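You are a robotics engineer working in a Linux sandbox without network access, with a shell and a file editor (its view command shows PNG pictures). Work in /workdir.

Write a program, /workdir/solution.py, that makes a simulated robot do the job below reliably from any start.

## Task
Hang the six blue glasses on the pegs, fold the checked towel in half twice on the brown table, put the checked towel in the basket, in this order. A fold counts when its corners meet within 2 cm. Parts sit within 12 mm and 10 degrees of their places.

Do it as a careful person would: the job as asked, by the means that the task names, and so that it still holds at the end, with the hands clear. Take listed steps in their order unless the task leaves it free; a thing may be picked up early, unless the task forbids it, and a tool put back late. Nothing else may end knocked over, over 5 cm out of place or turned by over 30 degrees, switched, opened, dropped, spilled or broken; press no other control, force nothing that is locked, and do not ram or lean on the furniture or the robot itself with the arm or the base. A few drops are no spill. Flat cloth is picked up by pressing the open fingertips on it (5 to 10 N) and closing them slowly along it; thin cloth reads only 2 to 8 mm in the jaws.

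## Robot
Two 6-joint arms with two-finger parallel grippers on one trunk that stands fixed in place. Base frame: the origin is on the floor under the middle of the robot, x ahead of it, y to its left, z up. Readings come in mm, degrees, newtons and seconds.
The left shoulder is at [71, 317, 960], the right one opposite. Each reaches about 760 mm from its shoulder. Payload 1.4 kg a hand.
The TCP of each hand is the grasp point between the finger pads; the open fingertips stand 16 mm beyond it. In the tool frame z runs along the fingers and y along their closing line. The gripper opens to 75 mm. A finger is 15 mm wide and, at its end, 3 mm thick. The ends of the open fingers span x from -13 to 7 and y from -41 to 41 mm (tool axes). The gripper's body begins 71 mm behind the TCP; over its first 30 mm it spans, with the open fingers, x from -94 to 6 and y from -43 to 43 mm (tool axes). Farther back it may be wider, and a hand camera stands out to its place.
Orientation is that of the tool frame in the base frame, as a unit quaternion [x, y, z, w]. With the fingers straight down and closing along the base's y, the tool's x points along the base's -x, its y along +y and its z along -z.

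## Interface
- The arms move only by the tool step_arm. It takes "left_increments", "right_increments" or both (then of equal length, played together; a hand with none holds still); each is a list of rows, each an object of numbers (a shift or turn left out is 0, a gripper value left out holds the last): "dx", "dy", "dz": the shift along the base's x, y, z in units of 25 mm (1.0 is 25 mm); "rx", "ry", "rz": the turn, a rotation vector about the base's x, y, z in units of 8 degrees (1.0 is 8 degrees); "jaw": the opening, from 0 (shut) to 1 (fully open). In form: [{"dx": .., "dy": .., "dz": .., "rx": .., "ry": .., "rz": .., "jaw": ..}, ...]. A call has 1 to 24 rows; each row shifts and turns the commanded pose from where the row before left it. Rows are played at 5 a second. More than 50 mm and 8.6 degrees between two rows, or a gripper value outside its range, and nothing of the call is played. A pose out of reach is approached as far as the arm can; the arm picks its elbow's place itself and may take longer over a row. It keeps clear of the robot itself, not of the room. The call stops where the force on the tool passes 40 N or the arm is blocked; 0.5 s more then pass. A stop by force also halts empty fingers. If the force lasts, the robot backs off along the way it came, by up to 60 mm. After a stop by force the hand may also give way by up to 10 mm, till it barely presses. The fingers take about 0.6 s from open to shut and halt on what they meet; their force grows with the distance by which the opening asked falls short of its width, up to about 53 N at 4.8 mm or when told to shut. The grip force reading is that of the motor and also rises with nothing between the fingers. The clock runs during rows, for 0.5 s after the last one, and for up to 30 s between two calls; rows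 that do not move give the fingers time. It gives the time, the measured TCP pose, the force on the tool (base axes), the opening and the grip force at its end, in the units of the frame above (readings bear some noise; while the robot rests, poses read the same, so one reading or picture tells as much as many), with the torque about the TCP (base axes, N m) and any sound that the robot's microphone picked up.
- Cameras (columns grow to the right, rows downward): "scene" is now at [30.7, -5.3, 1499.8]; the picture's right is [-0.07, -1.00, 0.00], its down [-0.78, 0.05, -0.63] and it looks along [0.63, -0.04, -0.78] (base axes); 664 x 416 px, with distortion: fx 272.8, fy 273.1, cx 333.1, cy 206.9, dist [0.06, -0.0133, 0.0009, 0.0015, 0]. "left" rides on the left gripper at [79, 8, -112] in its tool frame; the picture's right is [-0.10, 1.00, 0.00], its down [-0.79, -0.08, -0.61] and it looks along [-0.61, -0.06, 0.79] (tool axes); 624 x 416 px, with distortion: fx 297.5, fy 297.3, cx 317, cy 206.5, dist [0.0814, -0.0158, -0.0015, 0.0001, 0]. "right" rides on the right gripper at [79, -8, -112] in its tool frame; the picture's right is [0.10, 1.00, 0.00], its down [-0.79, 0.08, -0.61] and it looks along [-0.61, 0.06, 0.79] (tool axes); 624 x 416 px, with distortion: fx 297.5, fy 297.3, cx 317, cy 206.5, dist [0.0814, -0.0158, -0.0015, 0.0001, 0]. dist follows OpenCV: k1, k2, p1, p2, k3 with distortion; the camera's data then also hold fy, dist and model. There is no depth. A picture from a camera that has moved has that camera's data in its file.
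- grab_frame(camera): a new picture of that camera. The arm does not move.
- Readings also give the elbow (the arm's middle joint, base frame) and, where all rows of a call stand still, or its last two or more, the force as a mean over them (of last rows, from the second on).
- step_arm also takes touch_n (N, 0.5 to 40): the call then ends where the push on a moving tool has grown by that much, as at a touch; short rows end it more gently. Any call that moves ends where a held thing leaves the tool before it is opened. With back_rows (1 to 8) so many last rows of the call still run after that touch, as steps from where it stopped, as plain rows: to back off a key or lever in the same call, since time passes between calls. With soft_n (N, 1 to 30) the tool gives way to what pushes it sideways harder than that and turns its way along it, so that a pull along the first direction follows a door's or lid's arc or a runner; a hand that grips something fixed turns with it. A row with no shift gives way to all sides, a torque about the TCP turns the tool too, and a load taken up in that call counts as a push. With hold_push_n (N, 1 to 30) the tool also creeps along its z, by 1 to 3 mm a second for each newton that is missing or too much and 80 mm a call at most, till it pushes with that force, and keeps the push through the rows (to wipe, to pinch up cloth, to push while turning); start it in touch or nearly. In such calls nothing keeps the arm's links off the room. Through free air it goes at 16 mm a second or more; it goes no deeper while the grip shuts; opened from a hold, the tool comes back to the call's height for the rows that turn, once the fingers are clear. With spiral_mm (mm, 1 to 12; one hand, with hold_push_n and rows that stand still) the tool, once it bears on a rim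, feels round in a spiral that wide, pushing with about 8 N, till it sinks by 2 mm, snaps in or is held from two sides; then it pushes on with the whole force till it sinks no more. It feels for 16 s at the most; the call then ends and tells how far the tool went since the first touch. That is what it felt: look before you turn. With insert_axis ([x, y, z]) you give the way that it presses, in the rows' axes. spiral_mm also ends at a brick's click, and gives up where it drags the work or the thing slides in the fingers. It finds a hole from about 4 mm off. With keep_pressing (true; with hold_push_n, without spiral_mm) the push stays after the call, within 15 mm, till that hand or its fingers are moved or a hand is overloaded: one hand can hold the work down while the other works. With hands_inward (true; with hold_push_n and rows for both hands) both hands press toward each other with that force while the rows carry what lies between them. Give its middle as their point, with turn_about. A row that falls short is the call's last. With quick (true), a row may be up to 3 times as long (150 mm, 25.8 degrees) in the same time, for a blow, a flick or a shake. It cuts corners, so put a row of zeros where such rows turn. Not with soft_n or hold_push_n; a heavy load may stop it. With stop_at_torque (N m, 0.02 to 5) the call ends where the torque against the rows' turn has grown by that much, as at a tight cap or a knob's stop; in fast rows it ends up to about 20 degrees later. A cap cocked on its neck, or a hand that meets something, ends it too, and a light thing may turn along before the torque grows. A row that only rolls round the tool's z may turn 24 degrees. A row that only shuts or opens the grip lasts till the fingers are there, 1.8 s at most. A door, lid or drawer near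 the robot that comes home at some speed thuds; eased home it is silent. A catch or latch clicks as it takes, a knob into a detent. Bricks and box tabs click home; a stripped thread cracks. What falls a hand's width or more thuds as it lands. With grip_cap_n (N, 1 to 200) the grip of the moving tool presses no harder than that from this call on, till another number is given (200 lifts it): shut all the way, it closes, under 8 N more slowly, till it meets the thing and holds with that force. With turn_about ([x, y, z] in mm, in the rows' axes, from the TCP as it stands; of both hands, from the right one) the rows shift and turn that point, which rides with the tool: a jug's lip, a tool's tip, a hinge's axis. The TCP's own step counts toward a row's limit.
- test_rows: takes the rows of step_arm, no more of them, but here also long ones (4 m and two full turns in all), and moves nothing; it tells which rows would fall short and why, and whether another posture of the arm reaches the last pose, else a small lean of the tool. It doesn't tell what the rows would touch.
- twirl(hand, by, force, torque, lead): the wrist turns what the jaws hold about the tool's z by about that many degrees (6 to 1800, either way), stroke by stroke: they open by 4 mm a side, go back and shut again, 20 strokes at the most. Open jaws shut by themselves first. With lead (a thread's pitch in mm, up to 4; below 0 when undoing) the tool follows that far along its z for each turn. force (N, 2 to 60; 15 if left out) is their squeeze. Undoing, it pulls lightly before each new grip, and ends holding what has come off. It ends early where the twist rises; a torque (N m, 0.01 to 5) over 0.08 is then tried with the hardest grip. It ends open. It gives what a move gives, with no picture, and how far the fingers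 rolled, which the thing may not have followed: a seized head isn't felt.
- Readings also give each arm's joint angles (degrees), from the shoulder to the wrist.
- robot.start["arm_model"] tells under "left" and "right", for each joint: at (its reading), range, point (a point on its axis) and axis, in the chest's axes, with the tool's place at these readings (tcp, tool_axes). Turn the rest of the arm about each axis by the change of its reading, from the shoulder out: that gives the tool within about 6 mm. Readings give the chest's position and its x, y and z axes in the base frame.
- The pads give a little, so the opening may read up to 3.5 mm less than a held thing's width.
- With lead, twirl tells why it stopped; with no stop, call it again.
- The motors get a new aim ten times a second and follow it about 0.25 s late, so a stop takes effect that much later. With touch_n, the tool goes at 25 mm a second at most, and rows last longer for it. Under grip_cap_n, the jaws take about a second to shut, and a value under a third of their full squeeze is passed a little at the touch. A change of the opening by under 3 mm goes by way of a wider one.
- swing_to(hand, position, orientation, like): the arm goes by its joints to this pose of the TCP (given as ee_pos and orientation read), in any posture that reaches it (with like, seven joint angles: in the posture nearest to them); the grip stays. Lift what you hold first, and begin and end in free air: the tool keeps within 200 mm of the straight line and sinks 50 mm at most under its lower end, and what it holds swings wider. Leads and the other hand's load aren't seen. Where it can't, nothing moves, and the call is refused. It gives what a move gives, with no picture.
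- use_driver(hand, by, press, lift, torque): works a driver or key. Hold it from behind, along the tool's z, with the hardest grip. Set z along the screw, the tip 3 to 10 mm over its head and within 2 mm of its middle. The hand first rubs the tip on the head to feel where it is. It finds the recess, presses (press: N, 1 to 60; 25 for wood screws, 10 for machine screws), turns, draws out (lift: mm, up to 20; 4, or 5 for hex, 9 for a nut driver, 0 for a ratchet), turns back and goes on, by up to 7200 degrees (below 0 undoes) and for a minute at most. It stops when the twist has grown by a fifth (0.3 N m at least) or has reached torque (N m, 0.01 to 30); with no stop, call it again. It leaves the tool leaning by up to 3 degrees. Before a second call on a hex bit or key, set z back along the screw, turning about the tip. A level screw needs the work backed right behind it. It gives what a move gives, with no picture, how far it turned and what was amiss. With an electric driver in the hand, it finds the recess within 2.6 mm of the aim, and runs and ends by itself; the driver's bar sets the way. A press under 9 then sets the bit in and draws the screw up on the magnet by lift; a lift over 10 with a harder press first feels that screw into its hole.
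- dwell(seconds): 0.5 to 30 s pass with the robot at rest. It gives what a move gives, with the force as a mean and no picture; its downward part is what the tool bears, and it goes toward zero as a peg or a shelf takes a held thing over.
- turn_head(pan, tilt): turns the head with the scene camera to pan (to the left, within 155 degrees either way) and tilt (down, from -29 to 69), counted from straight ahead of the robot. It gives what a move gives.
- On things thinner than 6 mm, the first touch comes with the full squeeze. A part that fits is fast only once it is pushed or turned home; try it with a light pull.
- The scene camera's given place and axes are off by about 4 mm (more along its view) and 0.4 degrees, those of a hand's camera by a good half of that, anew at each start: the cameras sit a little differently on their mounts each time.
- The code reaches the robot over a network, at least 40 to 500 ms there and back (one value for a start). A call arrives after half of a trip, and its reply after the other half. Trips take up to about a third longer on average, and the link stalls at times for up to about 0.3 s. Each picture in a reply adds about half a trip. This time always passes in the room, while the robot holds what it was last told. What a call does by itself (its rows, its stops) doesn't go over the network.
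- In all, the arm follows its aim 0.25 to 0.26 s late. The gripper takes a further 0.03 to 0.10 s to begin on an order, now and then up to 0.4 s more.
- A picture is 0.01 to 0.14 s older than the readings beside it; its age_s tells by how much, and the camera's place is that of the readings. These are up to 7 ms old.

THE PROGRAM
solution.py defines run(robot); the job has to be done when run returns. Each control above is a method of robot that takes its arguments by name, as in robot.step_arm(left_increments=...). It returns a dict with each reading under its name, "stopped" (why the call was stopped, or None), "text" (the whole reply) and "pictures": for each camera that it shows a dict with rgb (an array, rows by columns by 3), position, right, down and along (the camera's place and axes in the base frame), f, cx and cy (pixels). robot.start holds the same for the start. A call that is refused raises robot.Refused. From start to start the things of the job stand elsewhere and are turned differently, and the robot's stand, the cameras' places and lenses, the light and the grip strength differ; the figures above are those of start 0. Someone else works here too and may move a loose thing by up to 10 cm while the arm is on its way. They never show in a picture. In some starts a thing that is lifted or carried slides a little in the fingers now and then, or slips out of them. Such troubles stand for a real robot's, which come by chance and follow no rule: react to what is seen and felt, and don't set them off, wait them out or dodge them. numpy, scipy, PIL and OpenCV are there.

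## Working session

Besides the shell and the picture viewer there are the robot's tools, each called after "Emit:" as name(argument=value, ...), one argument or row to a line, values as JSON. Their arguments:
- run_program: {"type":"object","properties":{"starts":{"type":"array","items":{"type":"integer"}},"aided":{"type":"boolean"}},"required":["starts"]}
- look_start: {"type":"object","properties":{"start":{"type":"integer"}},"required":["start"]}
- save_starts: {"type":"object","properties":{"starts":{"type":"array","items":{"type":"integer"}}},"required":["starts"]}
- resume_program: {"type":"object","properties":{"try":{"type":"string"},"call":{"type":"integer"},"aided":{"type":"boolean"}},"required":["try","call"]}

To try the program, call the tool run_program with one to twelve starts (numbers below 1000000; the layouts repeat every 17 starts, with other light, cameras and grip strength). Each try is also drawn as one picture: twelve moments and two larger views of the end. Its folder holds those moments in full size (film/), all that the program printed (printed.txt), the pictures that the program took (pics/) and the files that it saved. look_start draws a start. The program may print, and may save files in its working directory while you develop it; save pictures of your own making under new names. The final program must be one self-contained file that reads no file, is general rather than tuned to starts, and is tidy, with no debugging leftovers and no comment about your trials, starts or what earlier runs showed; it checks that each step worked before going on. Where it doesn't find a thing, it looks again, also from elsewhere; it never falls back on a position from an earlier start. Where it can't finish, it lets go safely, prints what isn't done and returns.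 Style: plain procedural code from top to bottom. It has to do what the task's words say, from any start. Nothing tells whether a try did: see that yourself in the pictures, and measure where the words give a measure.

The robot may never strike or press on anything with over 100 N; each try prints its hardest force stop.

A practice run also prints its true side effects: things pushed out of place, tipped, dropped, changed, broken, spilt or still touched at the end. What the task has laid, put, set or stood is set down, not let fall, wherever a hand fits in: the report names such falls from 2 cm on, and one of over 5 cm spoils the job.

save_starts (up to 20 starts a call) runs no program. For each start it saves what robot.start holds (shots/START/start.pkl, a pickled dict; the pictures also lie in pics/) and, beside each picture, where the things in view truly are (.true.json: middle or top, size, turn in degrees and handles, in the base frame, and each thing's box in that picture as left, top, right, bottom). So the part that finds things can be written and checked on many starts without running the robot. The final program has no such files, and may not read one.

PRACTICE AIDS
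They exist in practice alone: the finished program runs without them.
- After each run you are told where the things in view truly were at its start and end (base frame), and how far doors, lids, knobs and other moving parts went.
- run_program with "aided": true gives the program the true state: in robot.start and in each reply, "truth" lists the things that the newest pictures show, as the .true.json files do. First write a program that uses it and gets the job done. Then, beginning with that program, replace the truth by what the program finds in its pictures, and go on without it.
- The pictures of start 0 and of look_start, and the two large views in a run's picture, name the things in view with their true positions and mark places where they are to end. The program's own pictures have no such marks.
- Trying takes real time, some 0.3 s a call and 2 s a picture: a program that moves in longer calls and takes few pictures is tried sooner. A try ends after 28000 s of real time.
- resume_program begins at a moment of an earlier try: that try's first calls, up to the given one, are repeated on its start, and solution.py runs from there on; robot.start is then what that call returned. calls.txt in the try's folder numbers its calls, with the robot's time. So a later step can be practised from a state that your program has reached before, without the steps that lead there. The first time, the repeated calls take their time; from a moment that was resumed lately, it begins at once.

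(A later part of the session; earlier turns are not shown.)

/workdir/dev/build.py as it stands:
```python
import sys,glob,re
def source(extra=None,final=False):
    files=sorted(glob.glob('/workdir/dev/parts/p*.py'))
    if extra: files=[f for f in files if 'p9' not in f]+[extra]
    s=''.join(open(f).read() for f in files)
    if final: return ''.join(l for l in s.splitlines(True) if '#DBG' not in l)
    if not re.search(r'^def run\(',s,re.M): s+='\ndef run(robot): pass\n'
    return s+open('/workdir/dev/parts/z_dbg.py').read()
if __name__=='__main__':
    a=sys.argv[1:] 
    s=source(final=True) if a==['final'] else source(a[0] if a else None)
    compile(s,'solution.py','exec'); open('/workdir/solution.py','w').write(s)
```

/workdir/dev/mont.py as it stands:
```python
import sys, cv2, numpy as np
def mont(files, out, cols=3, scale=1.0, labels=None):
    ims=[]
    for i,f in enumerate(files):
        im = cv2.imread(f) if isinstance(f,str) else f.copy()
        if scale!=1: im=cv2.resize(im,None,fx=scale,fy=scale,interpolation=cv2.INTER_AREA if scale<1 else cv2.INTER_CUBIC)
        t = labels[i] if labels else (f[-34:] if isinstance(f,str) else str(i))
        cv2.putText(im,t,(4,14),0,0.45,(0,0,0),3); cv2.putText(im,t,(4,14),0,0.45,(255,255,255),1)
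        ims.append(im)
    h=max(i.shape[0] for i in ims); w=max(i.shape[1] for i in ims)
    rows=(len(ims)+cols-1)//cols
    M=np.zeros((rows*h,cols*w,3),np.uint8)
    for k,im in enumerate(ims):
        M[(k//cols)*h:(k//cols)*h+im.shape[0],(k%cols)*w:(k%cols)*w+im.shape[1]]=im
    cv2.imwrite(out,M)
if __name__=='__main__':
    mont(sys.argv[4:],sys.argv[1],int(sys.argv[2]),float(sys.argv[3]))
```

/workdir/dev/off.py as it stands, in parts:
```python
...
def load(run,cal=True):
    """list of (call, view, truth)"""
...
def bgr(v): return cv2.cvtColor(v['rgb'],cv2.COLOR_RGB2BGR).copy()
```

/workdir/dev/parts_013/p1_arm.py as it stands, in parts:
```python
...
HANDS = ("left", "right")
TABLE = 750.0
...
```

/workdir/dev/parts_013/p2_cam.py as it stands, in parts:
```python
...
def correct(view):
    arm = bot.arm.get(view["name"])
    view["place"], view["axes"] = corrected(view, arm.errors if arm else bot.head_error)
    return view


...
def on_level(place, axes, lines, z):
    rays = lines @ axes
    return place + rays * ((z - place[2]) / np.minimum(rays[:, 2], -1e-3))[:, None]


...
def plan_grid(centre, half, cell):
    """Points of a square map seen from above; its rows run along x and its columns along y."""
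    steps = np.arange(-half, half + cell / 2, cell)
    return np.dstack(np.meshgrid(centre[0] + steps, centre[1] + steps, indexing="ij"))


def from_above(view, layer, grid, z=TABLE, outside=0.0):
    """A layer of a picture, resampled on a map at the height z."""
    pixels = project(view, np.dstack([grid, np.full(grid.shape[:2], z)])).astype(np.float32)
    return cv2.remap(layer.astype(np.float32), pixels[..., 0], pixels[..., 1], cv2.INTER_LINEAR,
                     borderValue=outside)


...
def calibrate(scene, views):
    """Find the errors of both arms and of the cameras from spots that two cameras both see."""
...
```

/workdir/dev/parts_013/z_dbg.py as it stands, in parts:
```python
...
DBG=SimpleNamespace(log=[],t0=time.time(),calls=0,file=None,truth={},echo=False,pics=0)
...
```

View /workdir/dev/m1.png

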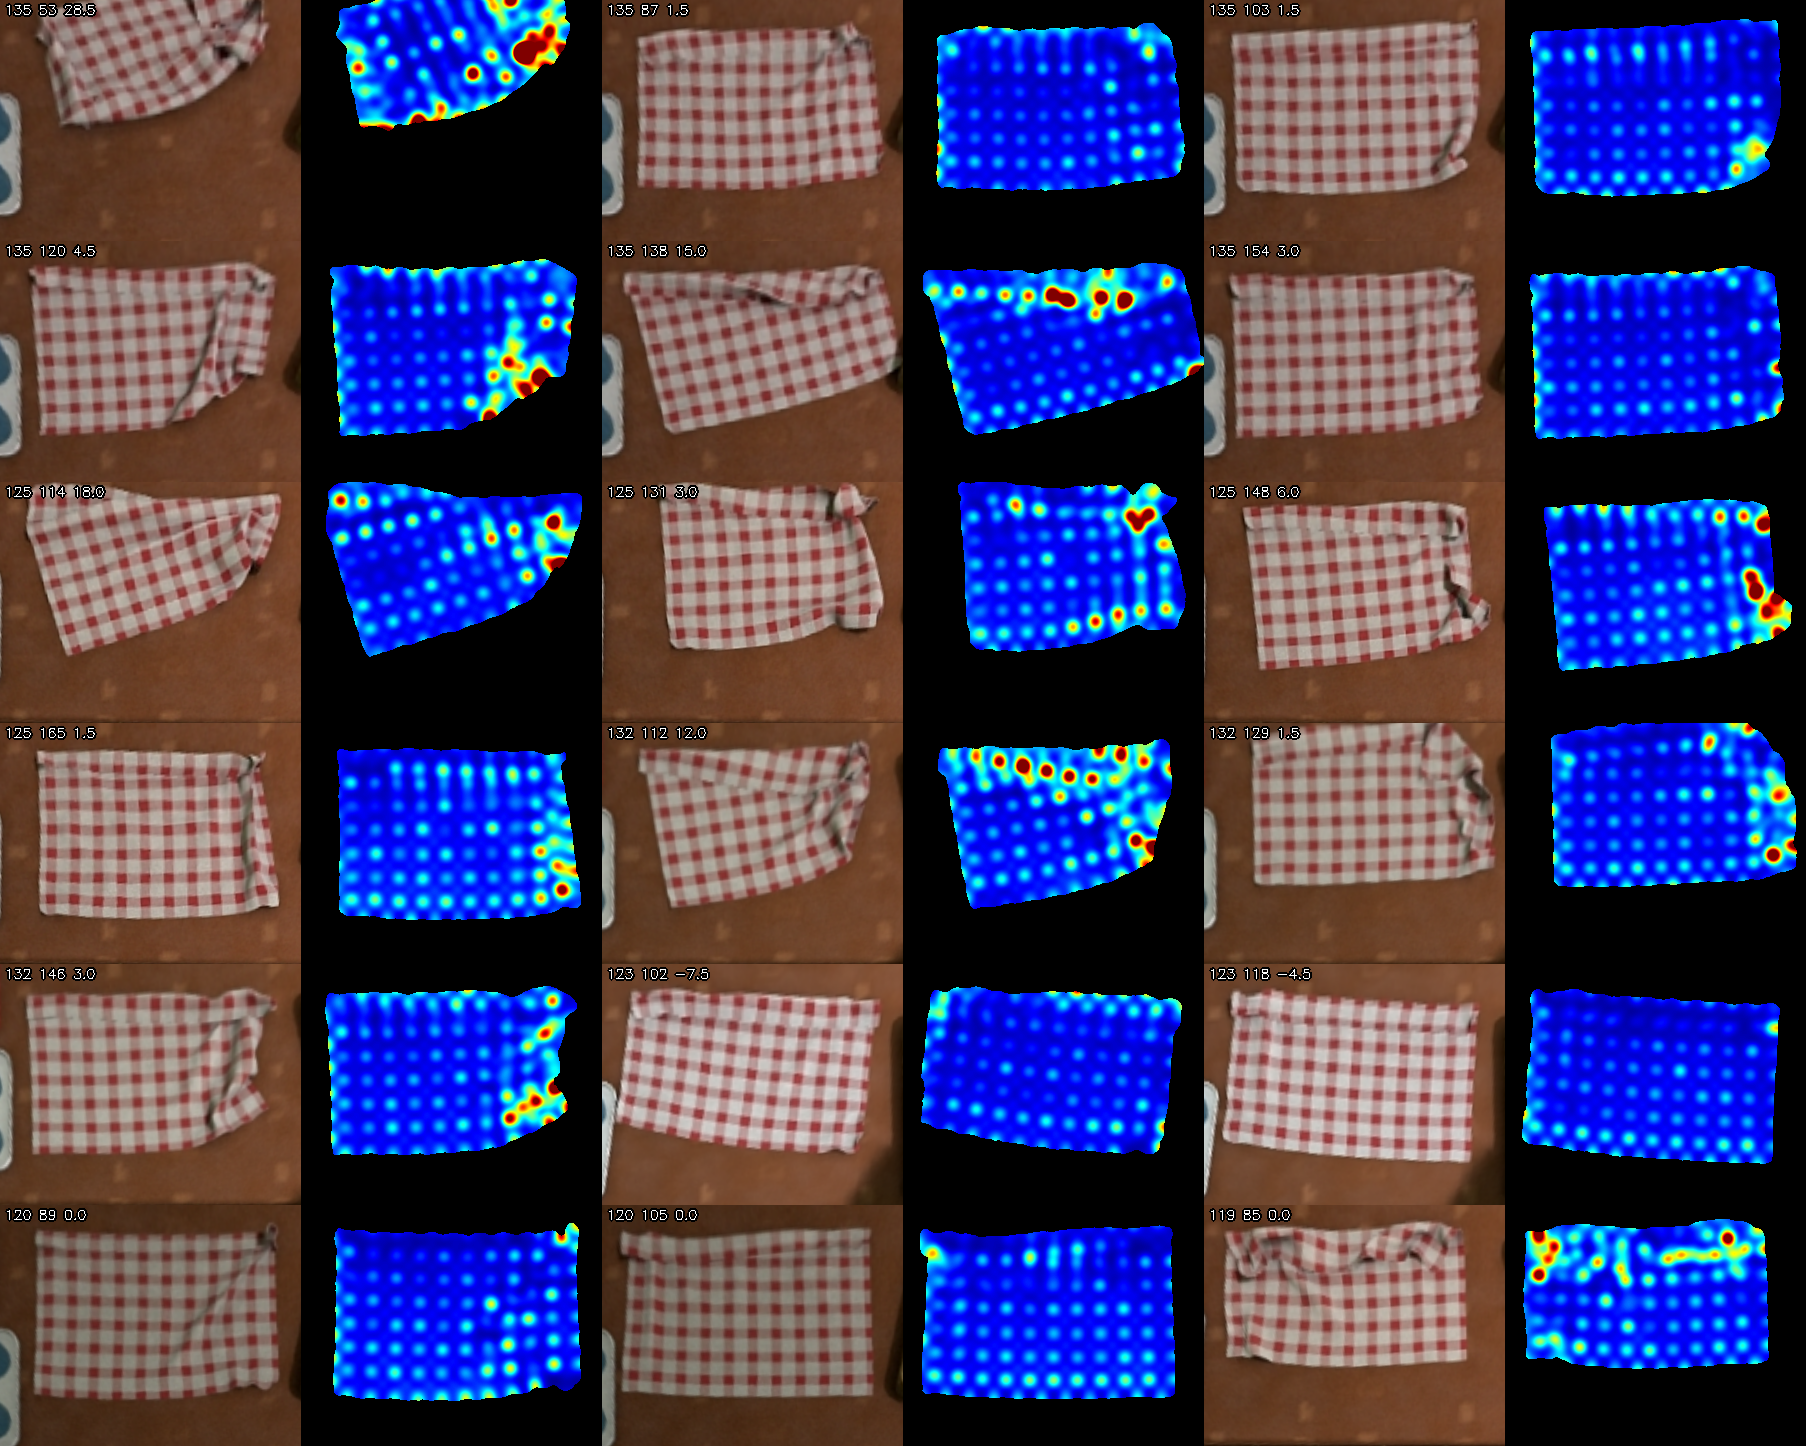

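```bash
cd /workdir/dev; sed -n '/MARK folded/,$p' ../runs/014_start123/log.txt | cut -c1-210; cat t_v.py; python3 - <<'E'
exec(open('/workdir/dev/off.py').read())
DBG.echo=False
V=[v for v in load('014_start123') if v['call']>158]
mont([bgr(v)[:416,:624] for v in V],'m1.png',3,1,[f"{v['name']} {v['call']}" for v in V])
E
```

```text
MARK folded call 161
VARIANT fold2 hang left 46 press 2
scoop tilt 0.0 az -1.56
   [162] t=361.3 real=1056   l:[437.3 121.  839.8] off[-3.  -0.2 -0.2] rot[-0.3  0.  -0.7] held[ 0.1  1.8 -0.4 -0.2 -0.4 -0.3] F[1.3, 0.0, 1.1] w46.0/0.0
   [163] look left [[399, 140, 751], [399, -235, 757], [387, -239, 763], [400, 135, 758]] 0.5 765.0
end [ 6.5 -1.7] width 139.13 turn -7.49 stray 0.49 [np.float64(0.2), np.float64(0.3)]
   [164] t=364.5 real=1060   l:[446.6 117.8 765.7] off[-0.1 -1.7 -0.3] rot[-0.3 -0.  -0.9] held[-0.   0.9  1.1 -0.8 -0.4 -0.1] F[0.6, -0.1, 0.7] w46.0/0.2
   [165] t=366.0 real=1062   l:[447.7 117.4 752.9] off[ 0.9 -2.1  2.9] rot[-0.4 -0.1 -0.9] held[-0.   1.1  1.6 -1.4 -0.4 -0.1] F[-0.5, -0.6, 2.6] w46.0/0.0
   [166] t=367.7 real=1066   l:[447.1 117.2 749.9] off[ 0.3 -2.3 -0.1] rot[-0.9  0.1 -0.8] held[ 0.2  2.9  2.1 -2.6  0.9 -0. ] F[-0.7, 1.6, 9.4] w46.0/0.1
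   [167] look left [[399, 140, 751], [399, -235, 757], [387, -239, 763], [400, 135, 758]] 0.5 765.0
   [168] t=371.1 real=1078   l:[447.5 103.5 750.9] off[1.4 7.  0.9] rot[0.3 0.5 0.4] held[ 1.1  2.9  0.4 -1.7 -0.1  1.3] F[-3.5, 3.8, 7.6] w6.2/23.4
   [169] t=373.5 real=1088   l:[442.4  95.7 766.2] off[-3.8 -0.8 -7.8] rot[0.1 0.8 0. ] held[ 0.1 -1.9 -1.3  1.4 -0.4  0.7] F[-0.6, 1.6, -1.7] w3.9/49.7
   [170] look left [[416, 135, 751], [399, -234, 757], [387, -238, 763], [408, 124, 784]] 0.48 787.0
PINCH {'left': 3.9}
grip [-38.9  -3.7]
   [171] t=380.0 real=1110   l:[ 439.4  127.  1109.7] off[-1.   0.7  1.7] rot[ 0.1 -0.4 -0.4] held[-0.3  0.1 -1.4  1.1  0.7 -0.4] F[-3.0, 0.3, -2.3] w3.9/49.8
   [172] t=381.1 real=1114   l:[ 439.9  127.7 1110.1] off[-0.5  1.4  2.1] rot[ 0.2 -0.5 -0.4] held[-0.2  0.1 -1.3  1.1  0.7 -0.3] F[-1.7, 0.2, -2.9] w3.9/49.4
   [173] look scene [[449, 171, 1081], [461, 118, 760], [447, 95, 757], [426, 174, 1095]] 0.08 1144.0
   [174] t=387.6 real=1135   l:[433.2 -98.8 893.2] off[-1.1 -0.1 -6.8] rot[ 0.2  0.6 -0.3] held[-0.2 -1.5  0.5  1.5  0.5 -0.6] F[4.6, -3.6, 0.5] w3.9/50.5
   [175] t=388.9 real=1138   l:[431.7 -97.1 894.7] off[-2.6  1.6 -5.3] rot[ 0.4  0.6 -0.6] held[-0.2 -1.1  0.2  1.2  0.5 -0.3] F[3.1, -3.4, 0.9] w3.9/49.6
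   [176] look scene [[435, -54, 861], [455, 122, 751], [456, 90, 759], [412, -50, 884]] 0.28 917.0
   [177] look left [[435, -54, 861], [455, 122, 751], [456, 90, 759], [412, -50, 884]] 0.28 917.0
MISS an edge of the towel is not to be seen
   [178] t=392.4 real=1155   r:[ 247.5 -429.2 1001. ] off[-2.5  0.8  1. ] rot[-0.  -0.1  0.5] held[ 0.1 -0.4  0.9  0.6 -0.3 -0.1] F[2.3, -1.3, 1.7] w40.2/0.1
   [179] t=398.3 real=1176   l:[429.  -46.9 966.5] off[ -23.2 -162.6  192.5] rot[-17.1 -16.6  -0.3] held[-0.4  1.5 -2.   1.9  1.3 -0.8] F[-4.7, 3.2, -3.1] w3.5/49.9
   [180] t=401.4 real=1187   l:[451.3 113.7 771.8] off[-1.  -2.  -2.2] rot[-0.6 -0.  -0.6] held[-0.3  1.1 -1.2 -0.1  1.3 -0.3] F[-4.8, 1.5, 0.5] w3.5/49.7
   [181] t=403.4 real=1191   l:[454.7 114.7 772.9] off[ 2.4 -1.  -1.1] rot[-0.1 -0.8 -0.6] held[-0.3  1.1 -0.8 -0.   0.6 -0.3] F[-3.1, 1.0, 0.4] w40.6/0.1
   [182] t=405.8 real=1195   l:[454.6 114.8 859.1] off[ 2.4 -0.9 -4.9] rot[ 0.2  0.  -0.7] held[-0.3 -2.1 -0.   1.1  0.6 -0.2] F[0.7, -0.6, -0.8] w40.6/0.1
   [183] t=407.9 real=1196   l:[453.5 116.4 861.6] off[ 1.2  0.7 -2.4] rot[ 0.4  0.2 -0.6] held[-0.2 -1.8 -0.   0.6  0.5 -0.2] F[2.4, -0.9, -0.7] w40.6/0.1 r:[ 246.4 -428.6 1000.2] off[-3.6  1.4  0.2] rot[0.2 0
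   [184] t=411.1 real=1199   l:[453.3 115.7 948. ] off[ 1.1  0.  -6. ] rot[ 0.6  0.5 -0.7] held[-0.3 -2.1  1.5 -1.1 -0.5 -0.2] F[4.9, -2.9, 2.3] w40.6/0.0 r:[ 246.7 -421.8 1088.7] off[-3.3  8.2 -1.3] rot[0.9 0.
SHORT right [ 250. -430. 1090.] 6.1 [-38.1 -82.6 155.5  13.1  84.4  -3.7]
SHORT right [ 250. -430. 1090.] 17.87 [-40.4 -82.6 158.7   6.2  81.6  -3.1]
SHORT right [ 250. -430. 1090.] 27.54 [-57.8 -82.6 167.2 -11.5  60.9   3.7]
SHORT right [ 250. -430. 1090.] 34.02 [-55.8 -82.6 169.6 -17.4  63.5   4.2]
SHORT right [ 250.  -430.  1083.6] 29.1 [-61.7 -82.6 169.6 -15.3  56.2   5.7]
SHORT right [ 250.  -430.  1077.1] 22.18 [-42.2 -82.6 160.6   5.3  79.3  -2.9]
SHORT right [ 250.  -430.  1070.7] 12.65 [-38.8 -82.6 157.9  12.5  83.4  -3.8]
   [185] t=416.9 real=1204   l:[ 250.6  429.3 1000.4] off[ 0.6 -0.7  0.4] rot[ 0.3 -0.4 -0.5] held[-0.4 -0.5  0.6 -0.6 -0.7 -0.6] F[2.0, 0.7, 2.0] w40.6/0.1 r:[ 247.4 -433.6  997.9] off[-2.6 -3.6 -2.1] rot[-1.5
END real 1204.36
import sys
from off import *
ims=[];labs=[]
cols=int(sys.argv[1])
for a in sys.argv[2:]:
    run,c=a.split(':'); want=set()
    for x in c.split(','):
        lo,hi=(x.split('-')*2)[:2] if '-' in x else (x,x); want|=set(range(int(lo),int(hi)+1))
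    for v in load(run):
        if v['call'] in want:
            im=bgr(v)[:,:624].copy(); t=v['truth'].get('checked towel')
            for i,c in enumerate(t['own_corners'] if t else []):
                p=project(v,np.array(c)).astype(int); cv2.circle(im,tuple(p.tolist()),4,(255,255,0)); cv2.putText(im,str(i),tuple((p+4).tolist()),0,.6,(255,255,0))
            ims.append(im); labs.append(f"{run[9:]} {v['call']} {v['name']}")
mont(ims,'m1.png',cols,min(1,1560/624/cols),labs)
```

View /workdir/dev/m1.png

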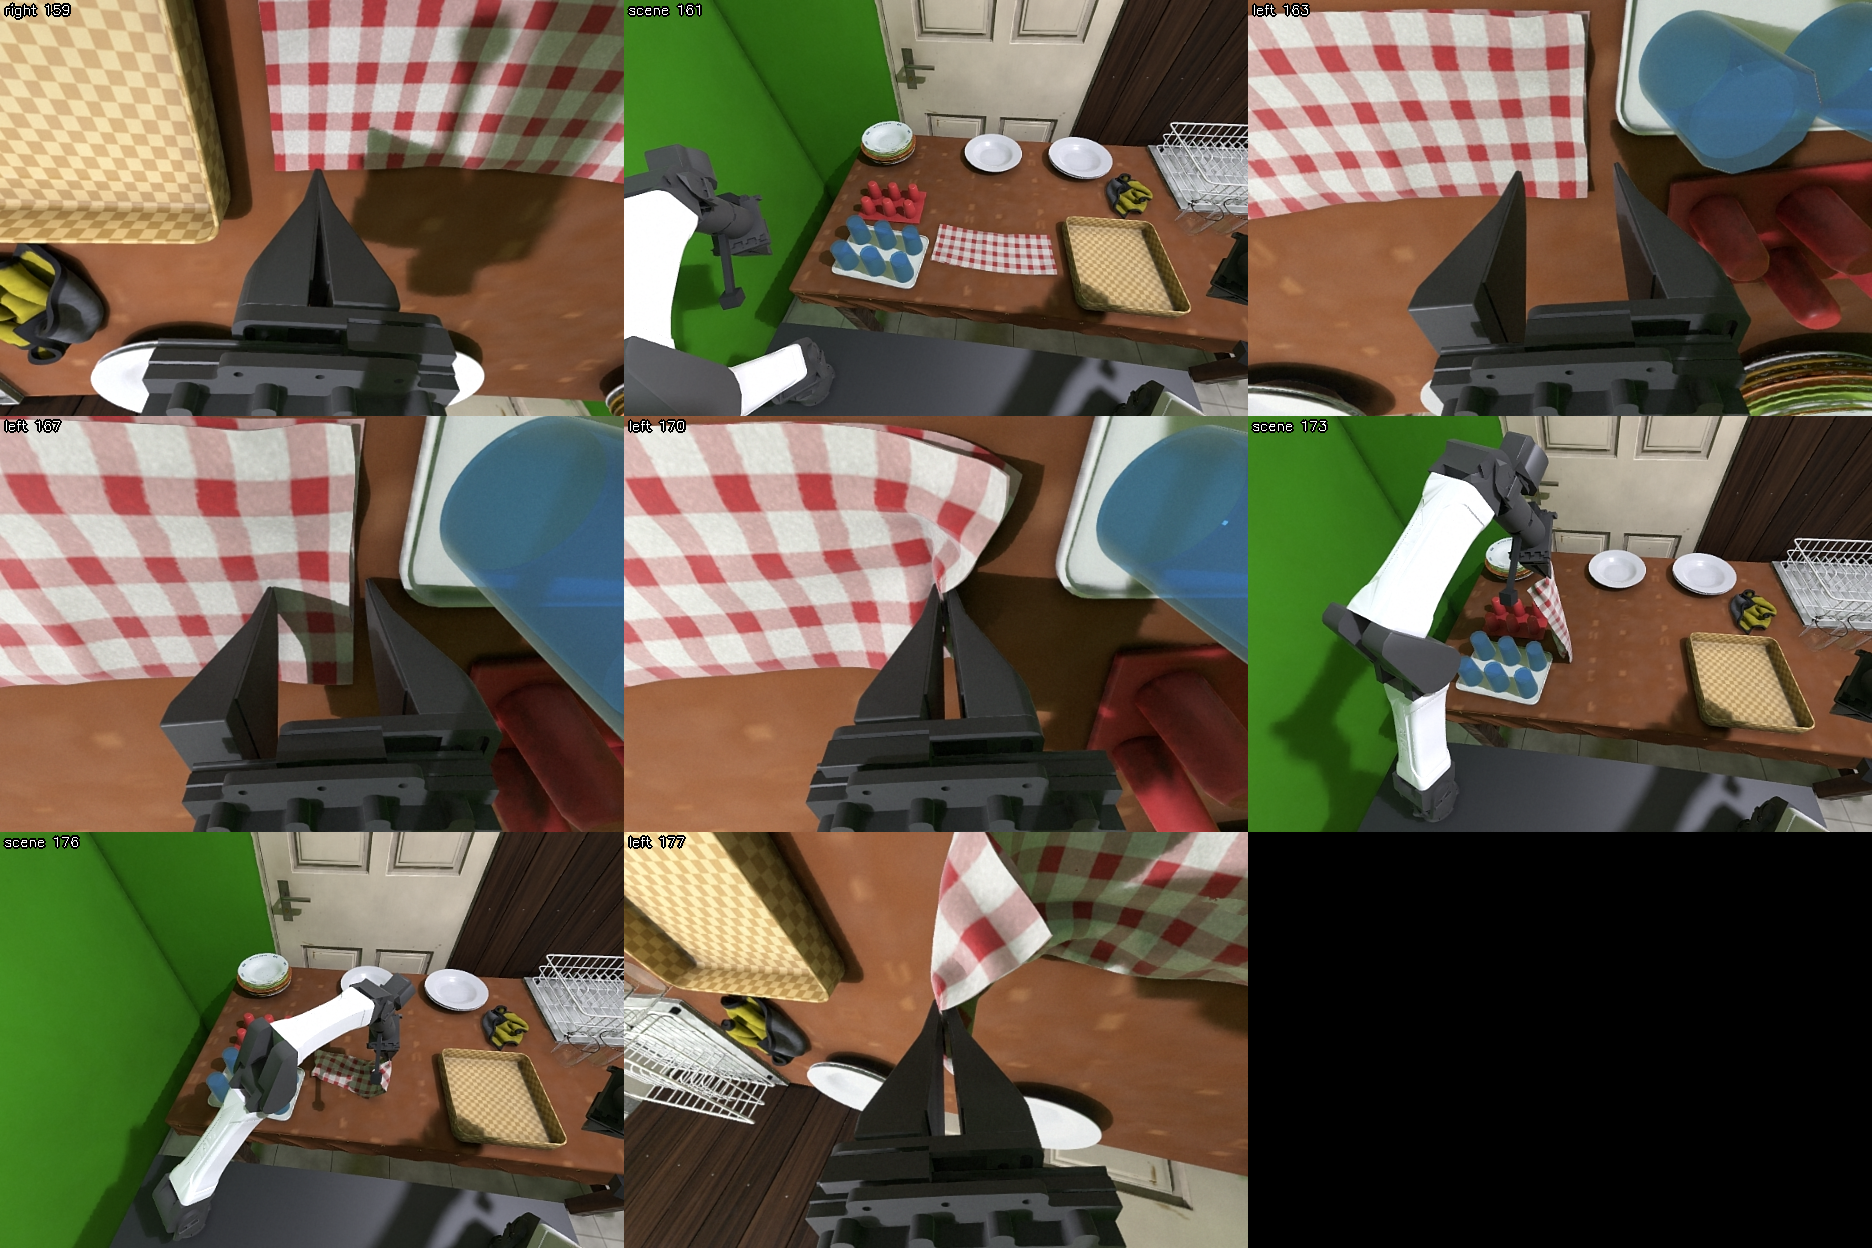

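```bash
cd /workdir/dev; grep -A2 -h "^calib" ../runs/014_start127/log.txt; grep -h "^calib" ../runs/01[0-4]_start*/log.txt | sort | awk '{print}' | tr '\n' ';' | cut -c1-3500; cat > t_cal.py <<'E'
from off import *
V=load(sys.argv[1]); scene=V[0]; views=[v for v in V[1:] if v['name'] in HANDS][:int(sys.argv[2])]
t=time.time(); print(calibrate(scene,views),time.time()-t)
correct(scene); marks=on_level(scene['place'],scene['axes'],scene['spots'],TABLE)
g=plan_grid((560,50),640,1.2); im=from_above(scene,bgr(scene),g).astype(np.uint8)
px=lambda q:tuple(((np.array(q)[:2]-g[0,0])/1.2)[::-1].astype(int).tolist())
for m in marks: cv2.circle(im,px(m),7,(255,255,255))
for v in views:
    correct(v)
    for p in on_level(v['place'],v['axes'],v['spots'],TABLE): cv2.circle(im,px(p),2,(0,255,0) if v['name']=='left' else (255,128,0),-1)
cv2.imwrite('m1.png',im[200:900][::-1,::-1])
E
python3 t_cal.py 014_start127 16
```

```text
calib [(84, 0.71), (80, 2.03)] 287 67 
 [ 0.4  0.5 -0.8  1.7  1.  -1.6 -0.1  0.   0.  -0.1  0.2 -0.   0.1  0.   0.   0.1  0.3  0.1  0.2  0.  -0.1 -0.  -0.  -0. ] 
 [-0.2  2.2 -2.   3.8 -1.   0.7 -0.6  0.1 -0.1 -0.6  0.8 -0.8  0.1  0.   0.  -0.   0.4 -0.1  0.1  0.5  0.2  0.  -0.  -0. ] [ -2.7   4.  -12.3   0.8  -0.2  -0.4]
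--
calib [(168, 0.65), (162, 2.05)] 586 67 
 [ 0.6  0.3 -0.4  1.6  1.  -1.4 -0.1  0.1  0.  -0.1  0.1  0.   0.1  0.   0.   0.1  0.2  0.1  0.   0.1 -0.5 -0.  -0.  -0. ] 
 [-0.4  1.9 -1.8  4.  -1.1  0.5 -0.5  0.3 -0.  -0.6  1.  -0.5  0.1  0.1  0.   0.   0.3 -0.  -0.1  0.4 -0.3  0.1 -0.  -0. ] [ -3.5   4.  -15.    0.8  -0.4  -0.4]
calib [(103, 0.92), (79, 1.37)] 274 77 ;calib [(168, 0.65), (162, 2.05)] 586 67 ;calib [(60, 1.12), (88, 0.97)] 212 55 ;calib [(64, 0.94), (80, 1.14)] 269 48 ;calib [(65, 1.01), (89, 1.22)] 267 57 ;calib [(66, 0.76), (90, 0.72)] 267 52 ;calib [(67, 1.06), (83, 1.38)] 288 43 ;calib [(69, 1.11), (89, 1.02)] 238 57 ;calib [(70, 1.26), (69, 0.86)] 245 55 ;calib [(70, 1.66), (81, 1.0)] 264 56 ;calib [(71, 1.01), (85, 1.22)] 245 58 ;calib [(73, 0.94), (85, 1.11)] 266 54 ;calib [(74, 0.82), (99, 1.13)] 297 53 ;calib [(74, 0.83), (80, 0.65)] 270 52 ;calib [(74, 1.65), (84, 1.3)] 266 60 ;calib [(75, 0.92), (98, 0.74)] 274 47 ;calib [(76, 0.82), (98, 1.02)] 264 62 ;calib [(76, 1.01), (86, 1.11)] 263 61 ;calib [(76, 1.2), (64, 1.69)] 243 54 ;calib [(77, 0.78), (78, 1.68)] 248 51 ;calib [(77, 1.24), (81, 1.44)] 261 50 ;calib [(78, 0.57), (83, 1.76)] 256 78 ;calib [(78, 0.9), (89, 1.42)] 245 79 ;calib [(78, 0.92), (78, 1.39)] 244 64 ;calib [(78, 1.15), (88, 1.21)] 278 60 ;calib [(78, 1.18), (90, 1.17)] 271 52 ;calib [(79, 0.75), (103, 1.21)] 261 62 ;calib [(79, 0.81), (106, 1.03)] 285 63 ;calib [(79, 1.53), (75, 1.18)] 266 64 ;calib [(80, 0.79), (76, 1.62)] 254 71 ;calib [(80, 0.95), (84, 1.16)] 239 76 ;calib [(80, 1.22), (81, 1.57)] 264 65 ;calib [(80, 1.43), (83, 1.02)] 243 50 ;calib [(81, 1.01), (93, 1.07)] 272 59 ;calib [(81, 1.11), (91, 1.08)] 277 54 ;calib [(82, 0.78), (87, 1.65)] 276 67 ;calib [(82, 0.8), (75, 1.53)] 264 53 ;calib [(82, 0.85), (105, 0.72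)] 278 50 ;calib [(83, 0.88), (98, 0.82)] 291 62 ;calib [(83, 1.1), (100, 0.95)] 266 63 ;calib [(84, 0.71), (80, 2.03)] 287 67 ;calib [(84, 0.94), (78, 1.78)] 241 71 ;calib [(84, 1.27), (84, 0.88)] 254 68 ;calib [(85, 0.98), (93, 1.1)] 278 51 ;calib [(85, 1.11), (82, 1.6)] 271 58 ;calib [(86, 0.69), (86, 1.29)] 252 68 ;calib [(86, 0.86), (86, 0.94)] 264 60 ;calib [(86, 1.21), (107, 1.34)] 300 57 ;calib [(87, 0.75), (90, 1.13)] 261 83 ;calib [(87, 0.78), (70, 1.36)] 299 77 ;calib [(87, 0.79), (86, 1.56)] 250 86 ;calib [(87, 0.8), (86, 1.74)] 248 73 ;calib [(87, 1.18), (84, 0.96)] 266 60 ;calib [(88, 0.55), (89, 1.37)] 238 79 ;calib [(89, 0.7), (93, 1.27)] 236 76 ;calib [(90, 1.15), (77, 1.75)] 286 47 ;calib [(93, 0.65), (88, 1.38)] 264 70 ;calib [(93, 0.78), (82, 1.0)] 272 58 ;calib [(93, 0.85), (88, 0.92)] 291 60 ;calib [(95, 0.84), (93, 1.25)] 274 61 ;calib [(96, 0.68), (88, 1.39)] 234 73 ;
calib [(84, 0.71), (80, 2.03)] 287 67 
 [ 0.4  0.5 -0.8  1.7  1.  -1.6 -0.1  0.   0.  -0.1  0.2 -0.   0.1  0.   0.   0.1  0.3  0.1  0.2  0.  -0.1 -0.  -0.  -0. ] 
 [-0.2  2.2 -2.   3.8 -1.   0.7 -0.6  0.1 -0.1 -0.6  0.8 -0.8  0.1  0.   0.  -0.   0.4 -0.1  0.1  0.5  0.2  0.  -0.  -0. ] [ -2.7   4.  -12.3   0.8  -0.2  -0.4]
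False 3.500882863998413
```

View /workdir/dev/m1.png

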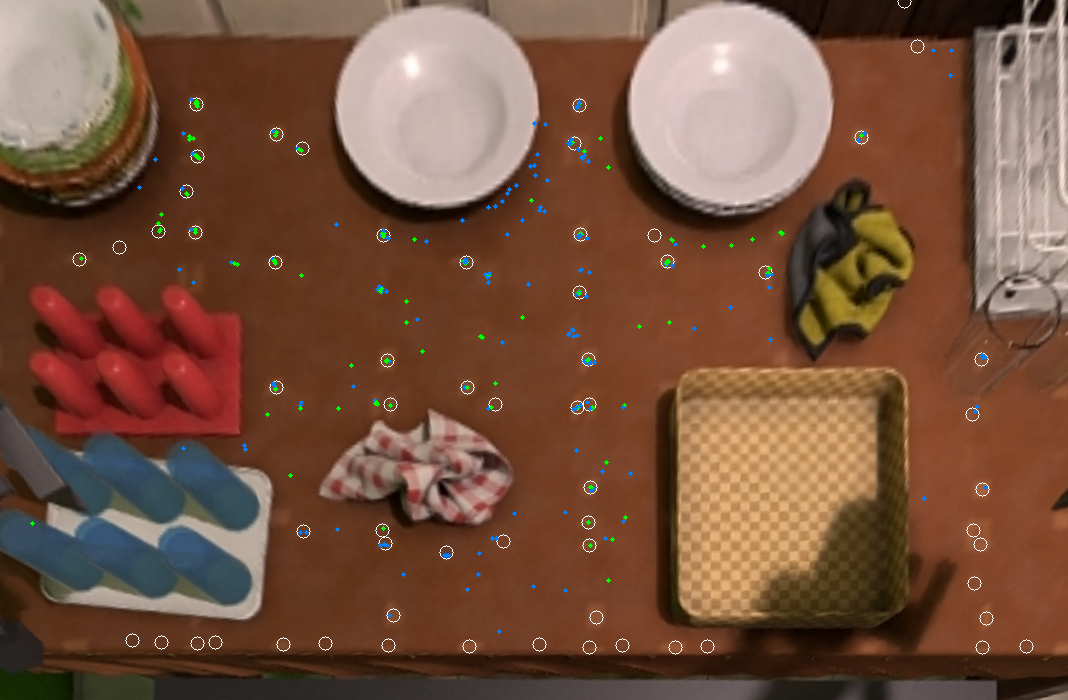

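```bash
cd /workdir/dev; rm -rf parts_014; cp -r parts parts_014; cat simbot.py; python3 - <<'E'
import re,glob
for f in sorted(glob.glob('/workdir/runs/011_start*/log.txt'))[:12]:
    t=open(f).read().split('MARK glasses')[0]; out=[]
    for blk in t.split('\nplan')[1:]:
        w=[float(x) for x in re.findall(r' l:.*? w([\d.]+)/',blk)]; w=[x for x in w if 40<x<58]
        out.append(' '.join(f'{x-w[0]:.1f}' for x in w[1:6]))
    print(f[17:26],' | '.join(out))
E
```

```text
"""a kinematic stand-in for the robot: catches exceptions and unreachable poses offline"""
from off import *
import off
class Kin:
    Refused=RuntimeError
    def __init__(s,pics): s.pics=pics; s.w={h:75. for h in HANDS}; s.t=0; s.grip=3.
    def step_arm(s,**kw):
        r=dict(bot.now,stopped=None,text='')
        for h in HANDS:
            rows=kw.get(h+'_increments')
            if rows is None: continue
            for row in rows:
                assert np.linalg.norm([row[k] for k in('dx','dy','dz')])*25<=50 and np.linalg.norm([row[k] for k in('rx','ry','rz')])*8<=8.6,row
                if 'jaw' in row: assert 0<=row['jaw']<=1; s.w[h]=max(row['jaw']*75,s.grip)
            a=bot.arm[h]; q=np.zeros(7); q[a.used]=a.sent+DROOP-FRICTION*a.side; r[h+'_joint angles']=q; r[h+'_width']=s.w[h]; n=len(rows)
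        s.t+=0.2*n+0.5; r['clock']=round(s.t,1)
        c=clearance({h:bot.arm[h].aim for h in HANDS})
        if c<5: print('CLEARANCE',c,[bot.arm[h].aim[0] for h in HANDS])
        return r
    def grab_frame(s,camera): return dict(pictures={camera:s.pics[camera]})
_start68/ 0.0 0.0 0.0 0.0 0.0 | 0.0 0.0 0.0 0.0 0.0 | 0.0 0.0 0.0 -0.6 -0.6 | 0.0 0.0 0.0 0.0 0.0 | 0.0 | 0.0 0.0 -0.1 -0.1 -0.1 | 0.0 0.0 0.0 0.0 0.0
_start69/ 0.0 0.0 0.0 0.0 0.0 | 0.0 -0.9 -0.9 -0.9 -0.9 | 0.0 0.0 0.0 0.0 0.0 | 0.0 0.0 0.0 0.0 0.0 | 0.0 0.0 0.0 0.0 0.0 | 0.0 0.0 -0.2 -0.2 -0.2
_start70/ 0.0 0.0 0.0 0.0 0.0 | 0.0 0.0 0.0 0.0 0.0 | 0.0 -1.3 -1.3 -1.3 -1.3 | 0.8 -3.2 -3.2 -3.2 -3.2 | 0.0 0.0 0.0 -0.6 -0.6 | 0.0 0.0 0.0 0.0 0.0
_start72/ 0.0 -0.2 -0.7 -0.7 -0.7 | 0.0 0.0 0.0 0.0 0.0 | 0.0 0.0 -0.4 -0.4 -0.4 | 0.0 0.0 0.0 0.0 0.0 | 0.0 0.0 -0.7 -0.7 -0.7 | 0.0 0.0 0.0 0.0 0.0
_start74/ -0.8 -0.8 -0.8 -0.8 -0.8 |  | 0.0 0.0 0.0 0.0 0.0 | 0.0 0.0 -0.3 -0.3 -0.3 | 0.0 0.0 0.0 0.0 0.0 | 0.0 0.0 0.0 0.0 0.0 | 0.0 0.0 0.0 0.0 0.0
_start75/ -3.9 -4.3 -4.3 -4.3 -4.3 | 0.0 0.0 -0.4 -0.4 -0.4 | 0.0 0.0 0.0 0.0 0.0 | 0.0 0.0 0.0 0.0 0.0 | 0.0 -0.8 -0.8 -0.8 -0.8
_start77/ 0.0 0.0 0.0 0.0 -0.8 | 0.0 0.0 0.0 0.0 0.0 | 0.0 0.0 0.0 0.0 0.0 | 0.0 0.0 0.0 0.0 0.0 | 1.1 -2.9 -2.9 -2.9 -2.9 | 0.0 | 0.0 0.0 0.0 0.0 0.0
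_start78/ 0.0 0.0 0.0 0.0 0.0 | 0.0 0.0 0.0 0.0 0.0 | 0.0 0.0 0.0 0.0 0.0 | 0.0 0.0 0.0 0.0 0.0 | 0.0 0.0 0.0 0.0 0.0 | 0.0 0.0 0.0 0.0 0.0
_start79/ 0.0 0.0 0.0 0.0 0.0 | 0.0 0.0 0.0 0.0 0.0 | 0.0 0.0 0.0 0.0 0.0 | 0.0 -0.1 -0.1 -0.1 -0.1 | 0.0 0.0 0.0 0.0 0.0 | 0.0 0.0 0.0 0.0 0.0
_start81/ 0.0 0.0 0.0 0.0 0.0 | 0.0 0.0 0.0 -0.6 -0.8 | 0.0 0.0 0.0 0.0 0.0 | 0.0 0.0 0.0 0.0 0.0 | 0.0 0.0 0.0 0.0 0.0 | 0.0 0.0 0.0 0.0 0.0
_start82/ 0.0 0.0 0.0 0.0 0.0 | 0.0 0.0 0.0 0.0 0.0 | 0.0 0.0 0.0 0.0 0.0 |  | 0.0 0.0 0.0 0.0 0.0 | 0.0 0.0 0.0 0.0 0.0 | 0.0 0.0 0.0 0.0 0.0
_start84/ 0.0 0.0 0.0 0.0 0.0 | 0.0 0.0 0.0 0.0 0.0 | 0.0 0.0 0.0 0.0 0.0 | 0.0 0.0 0.0 0.0 0.0 | 0.0 0.0 0.0 0.0 0.0 | 0.0 0.0 0.0 0.0 0.0
```

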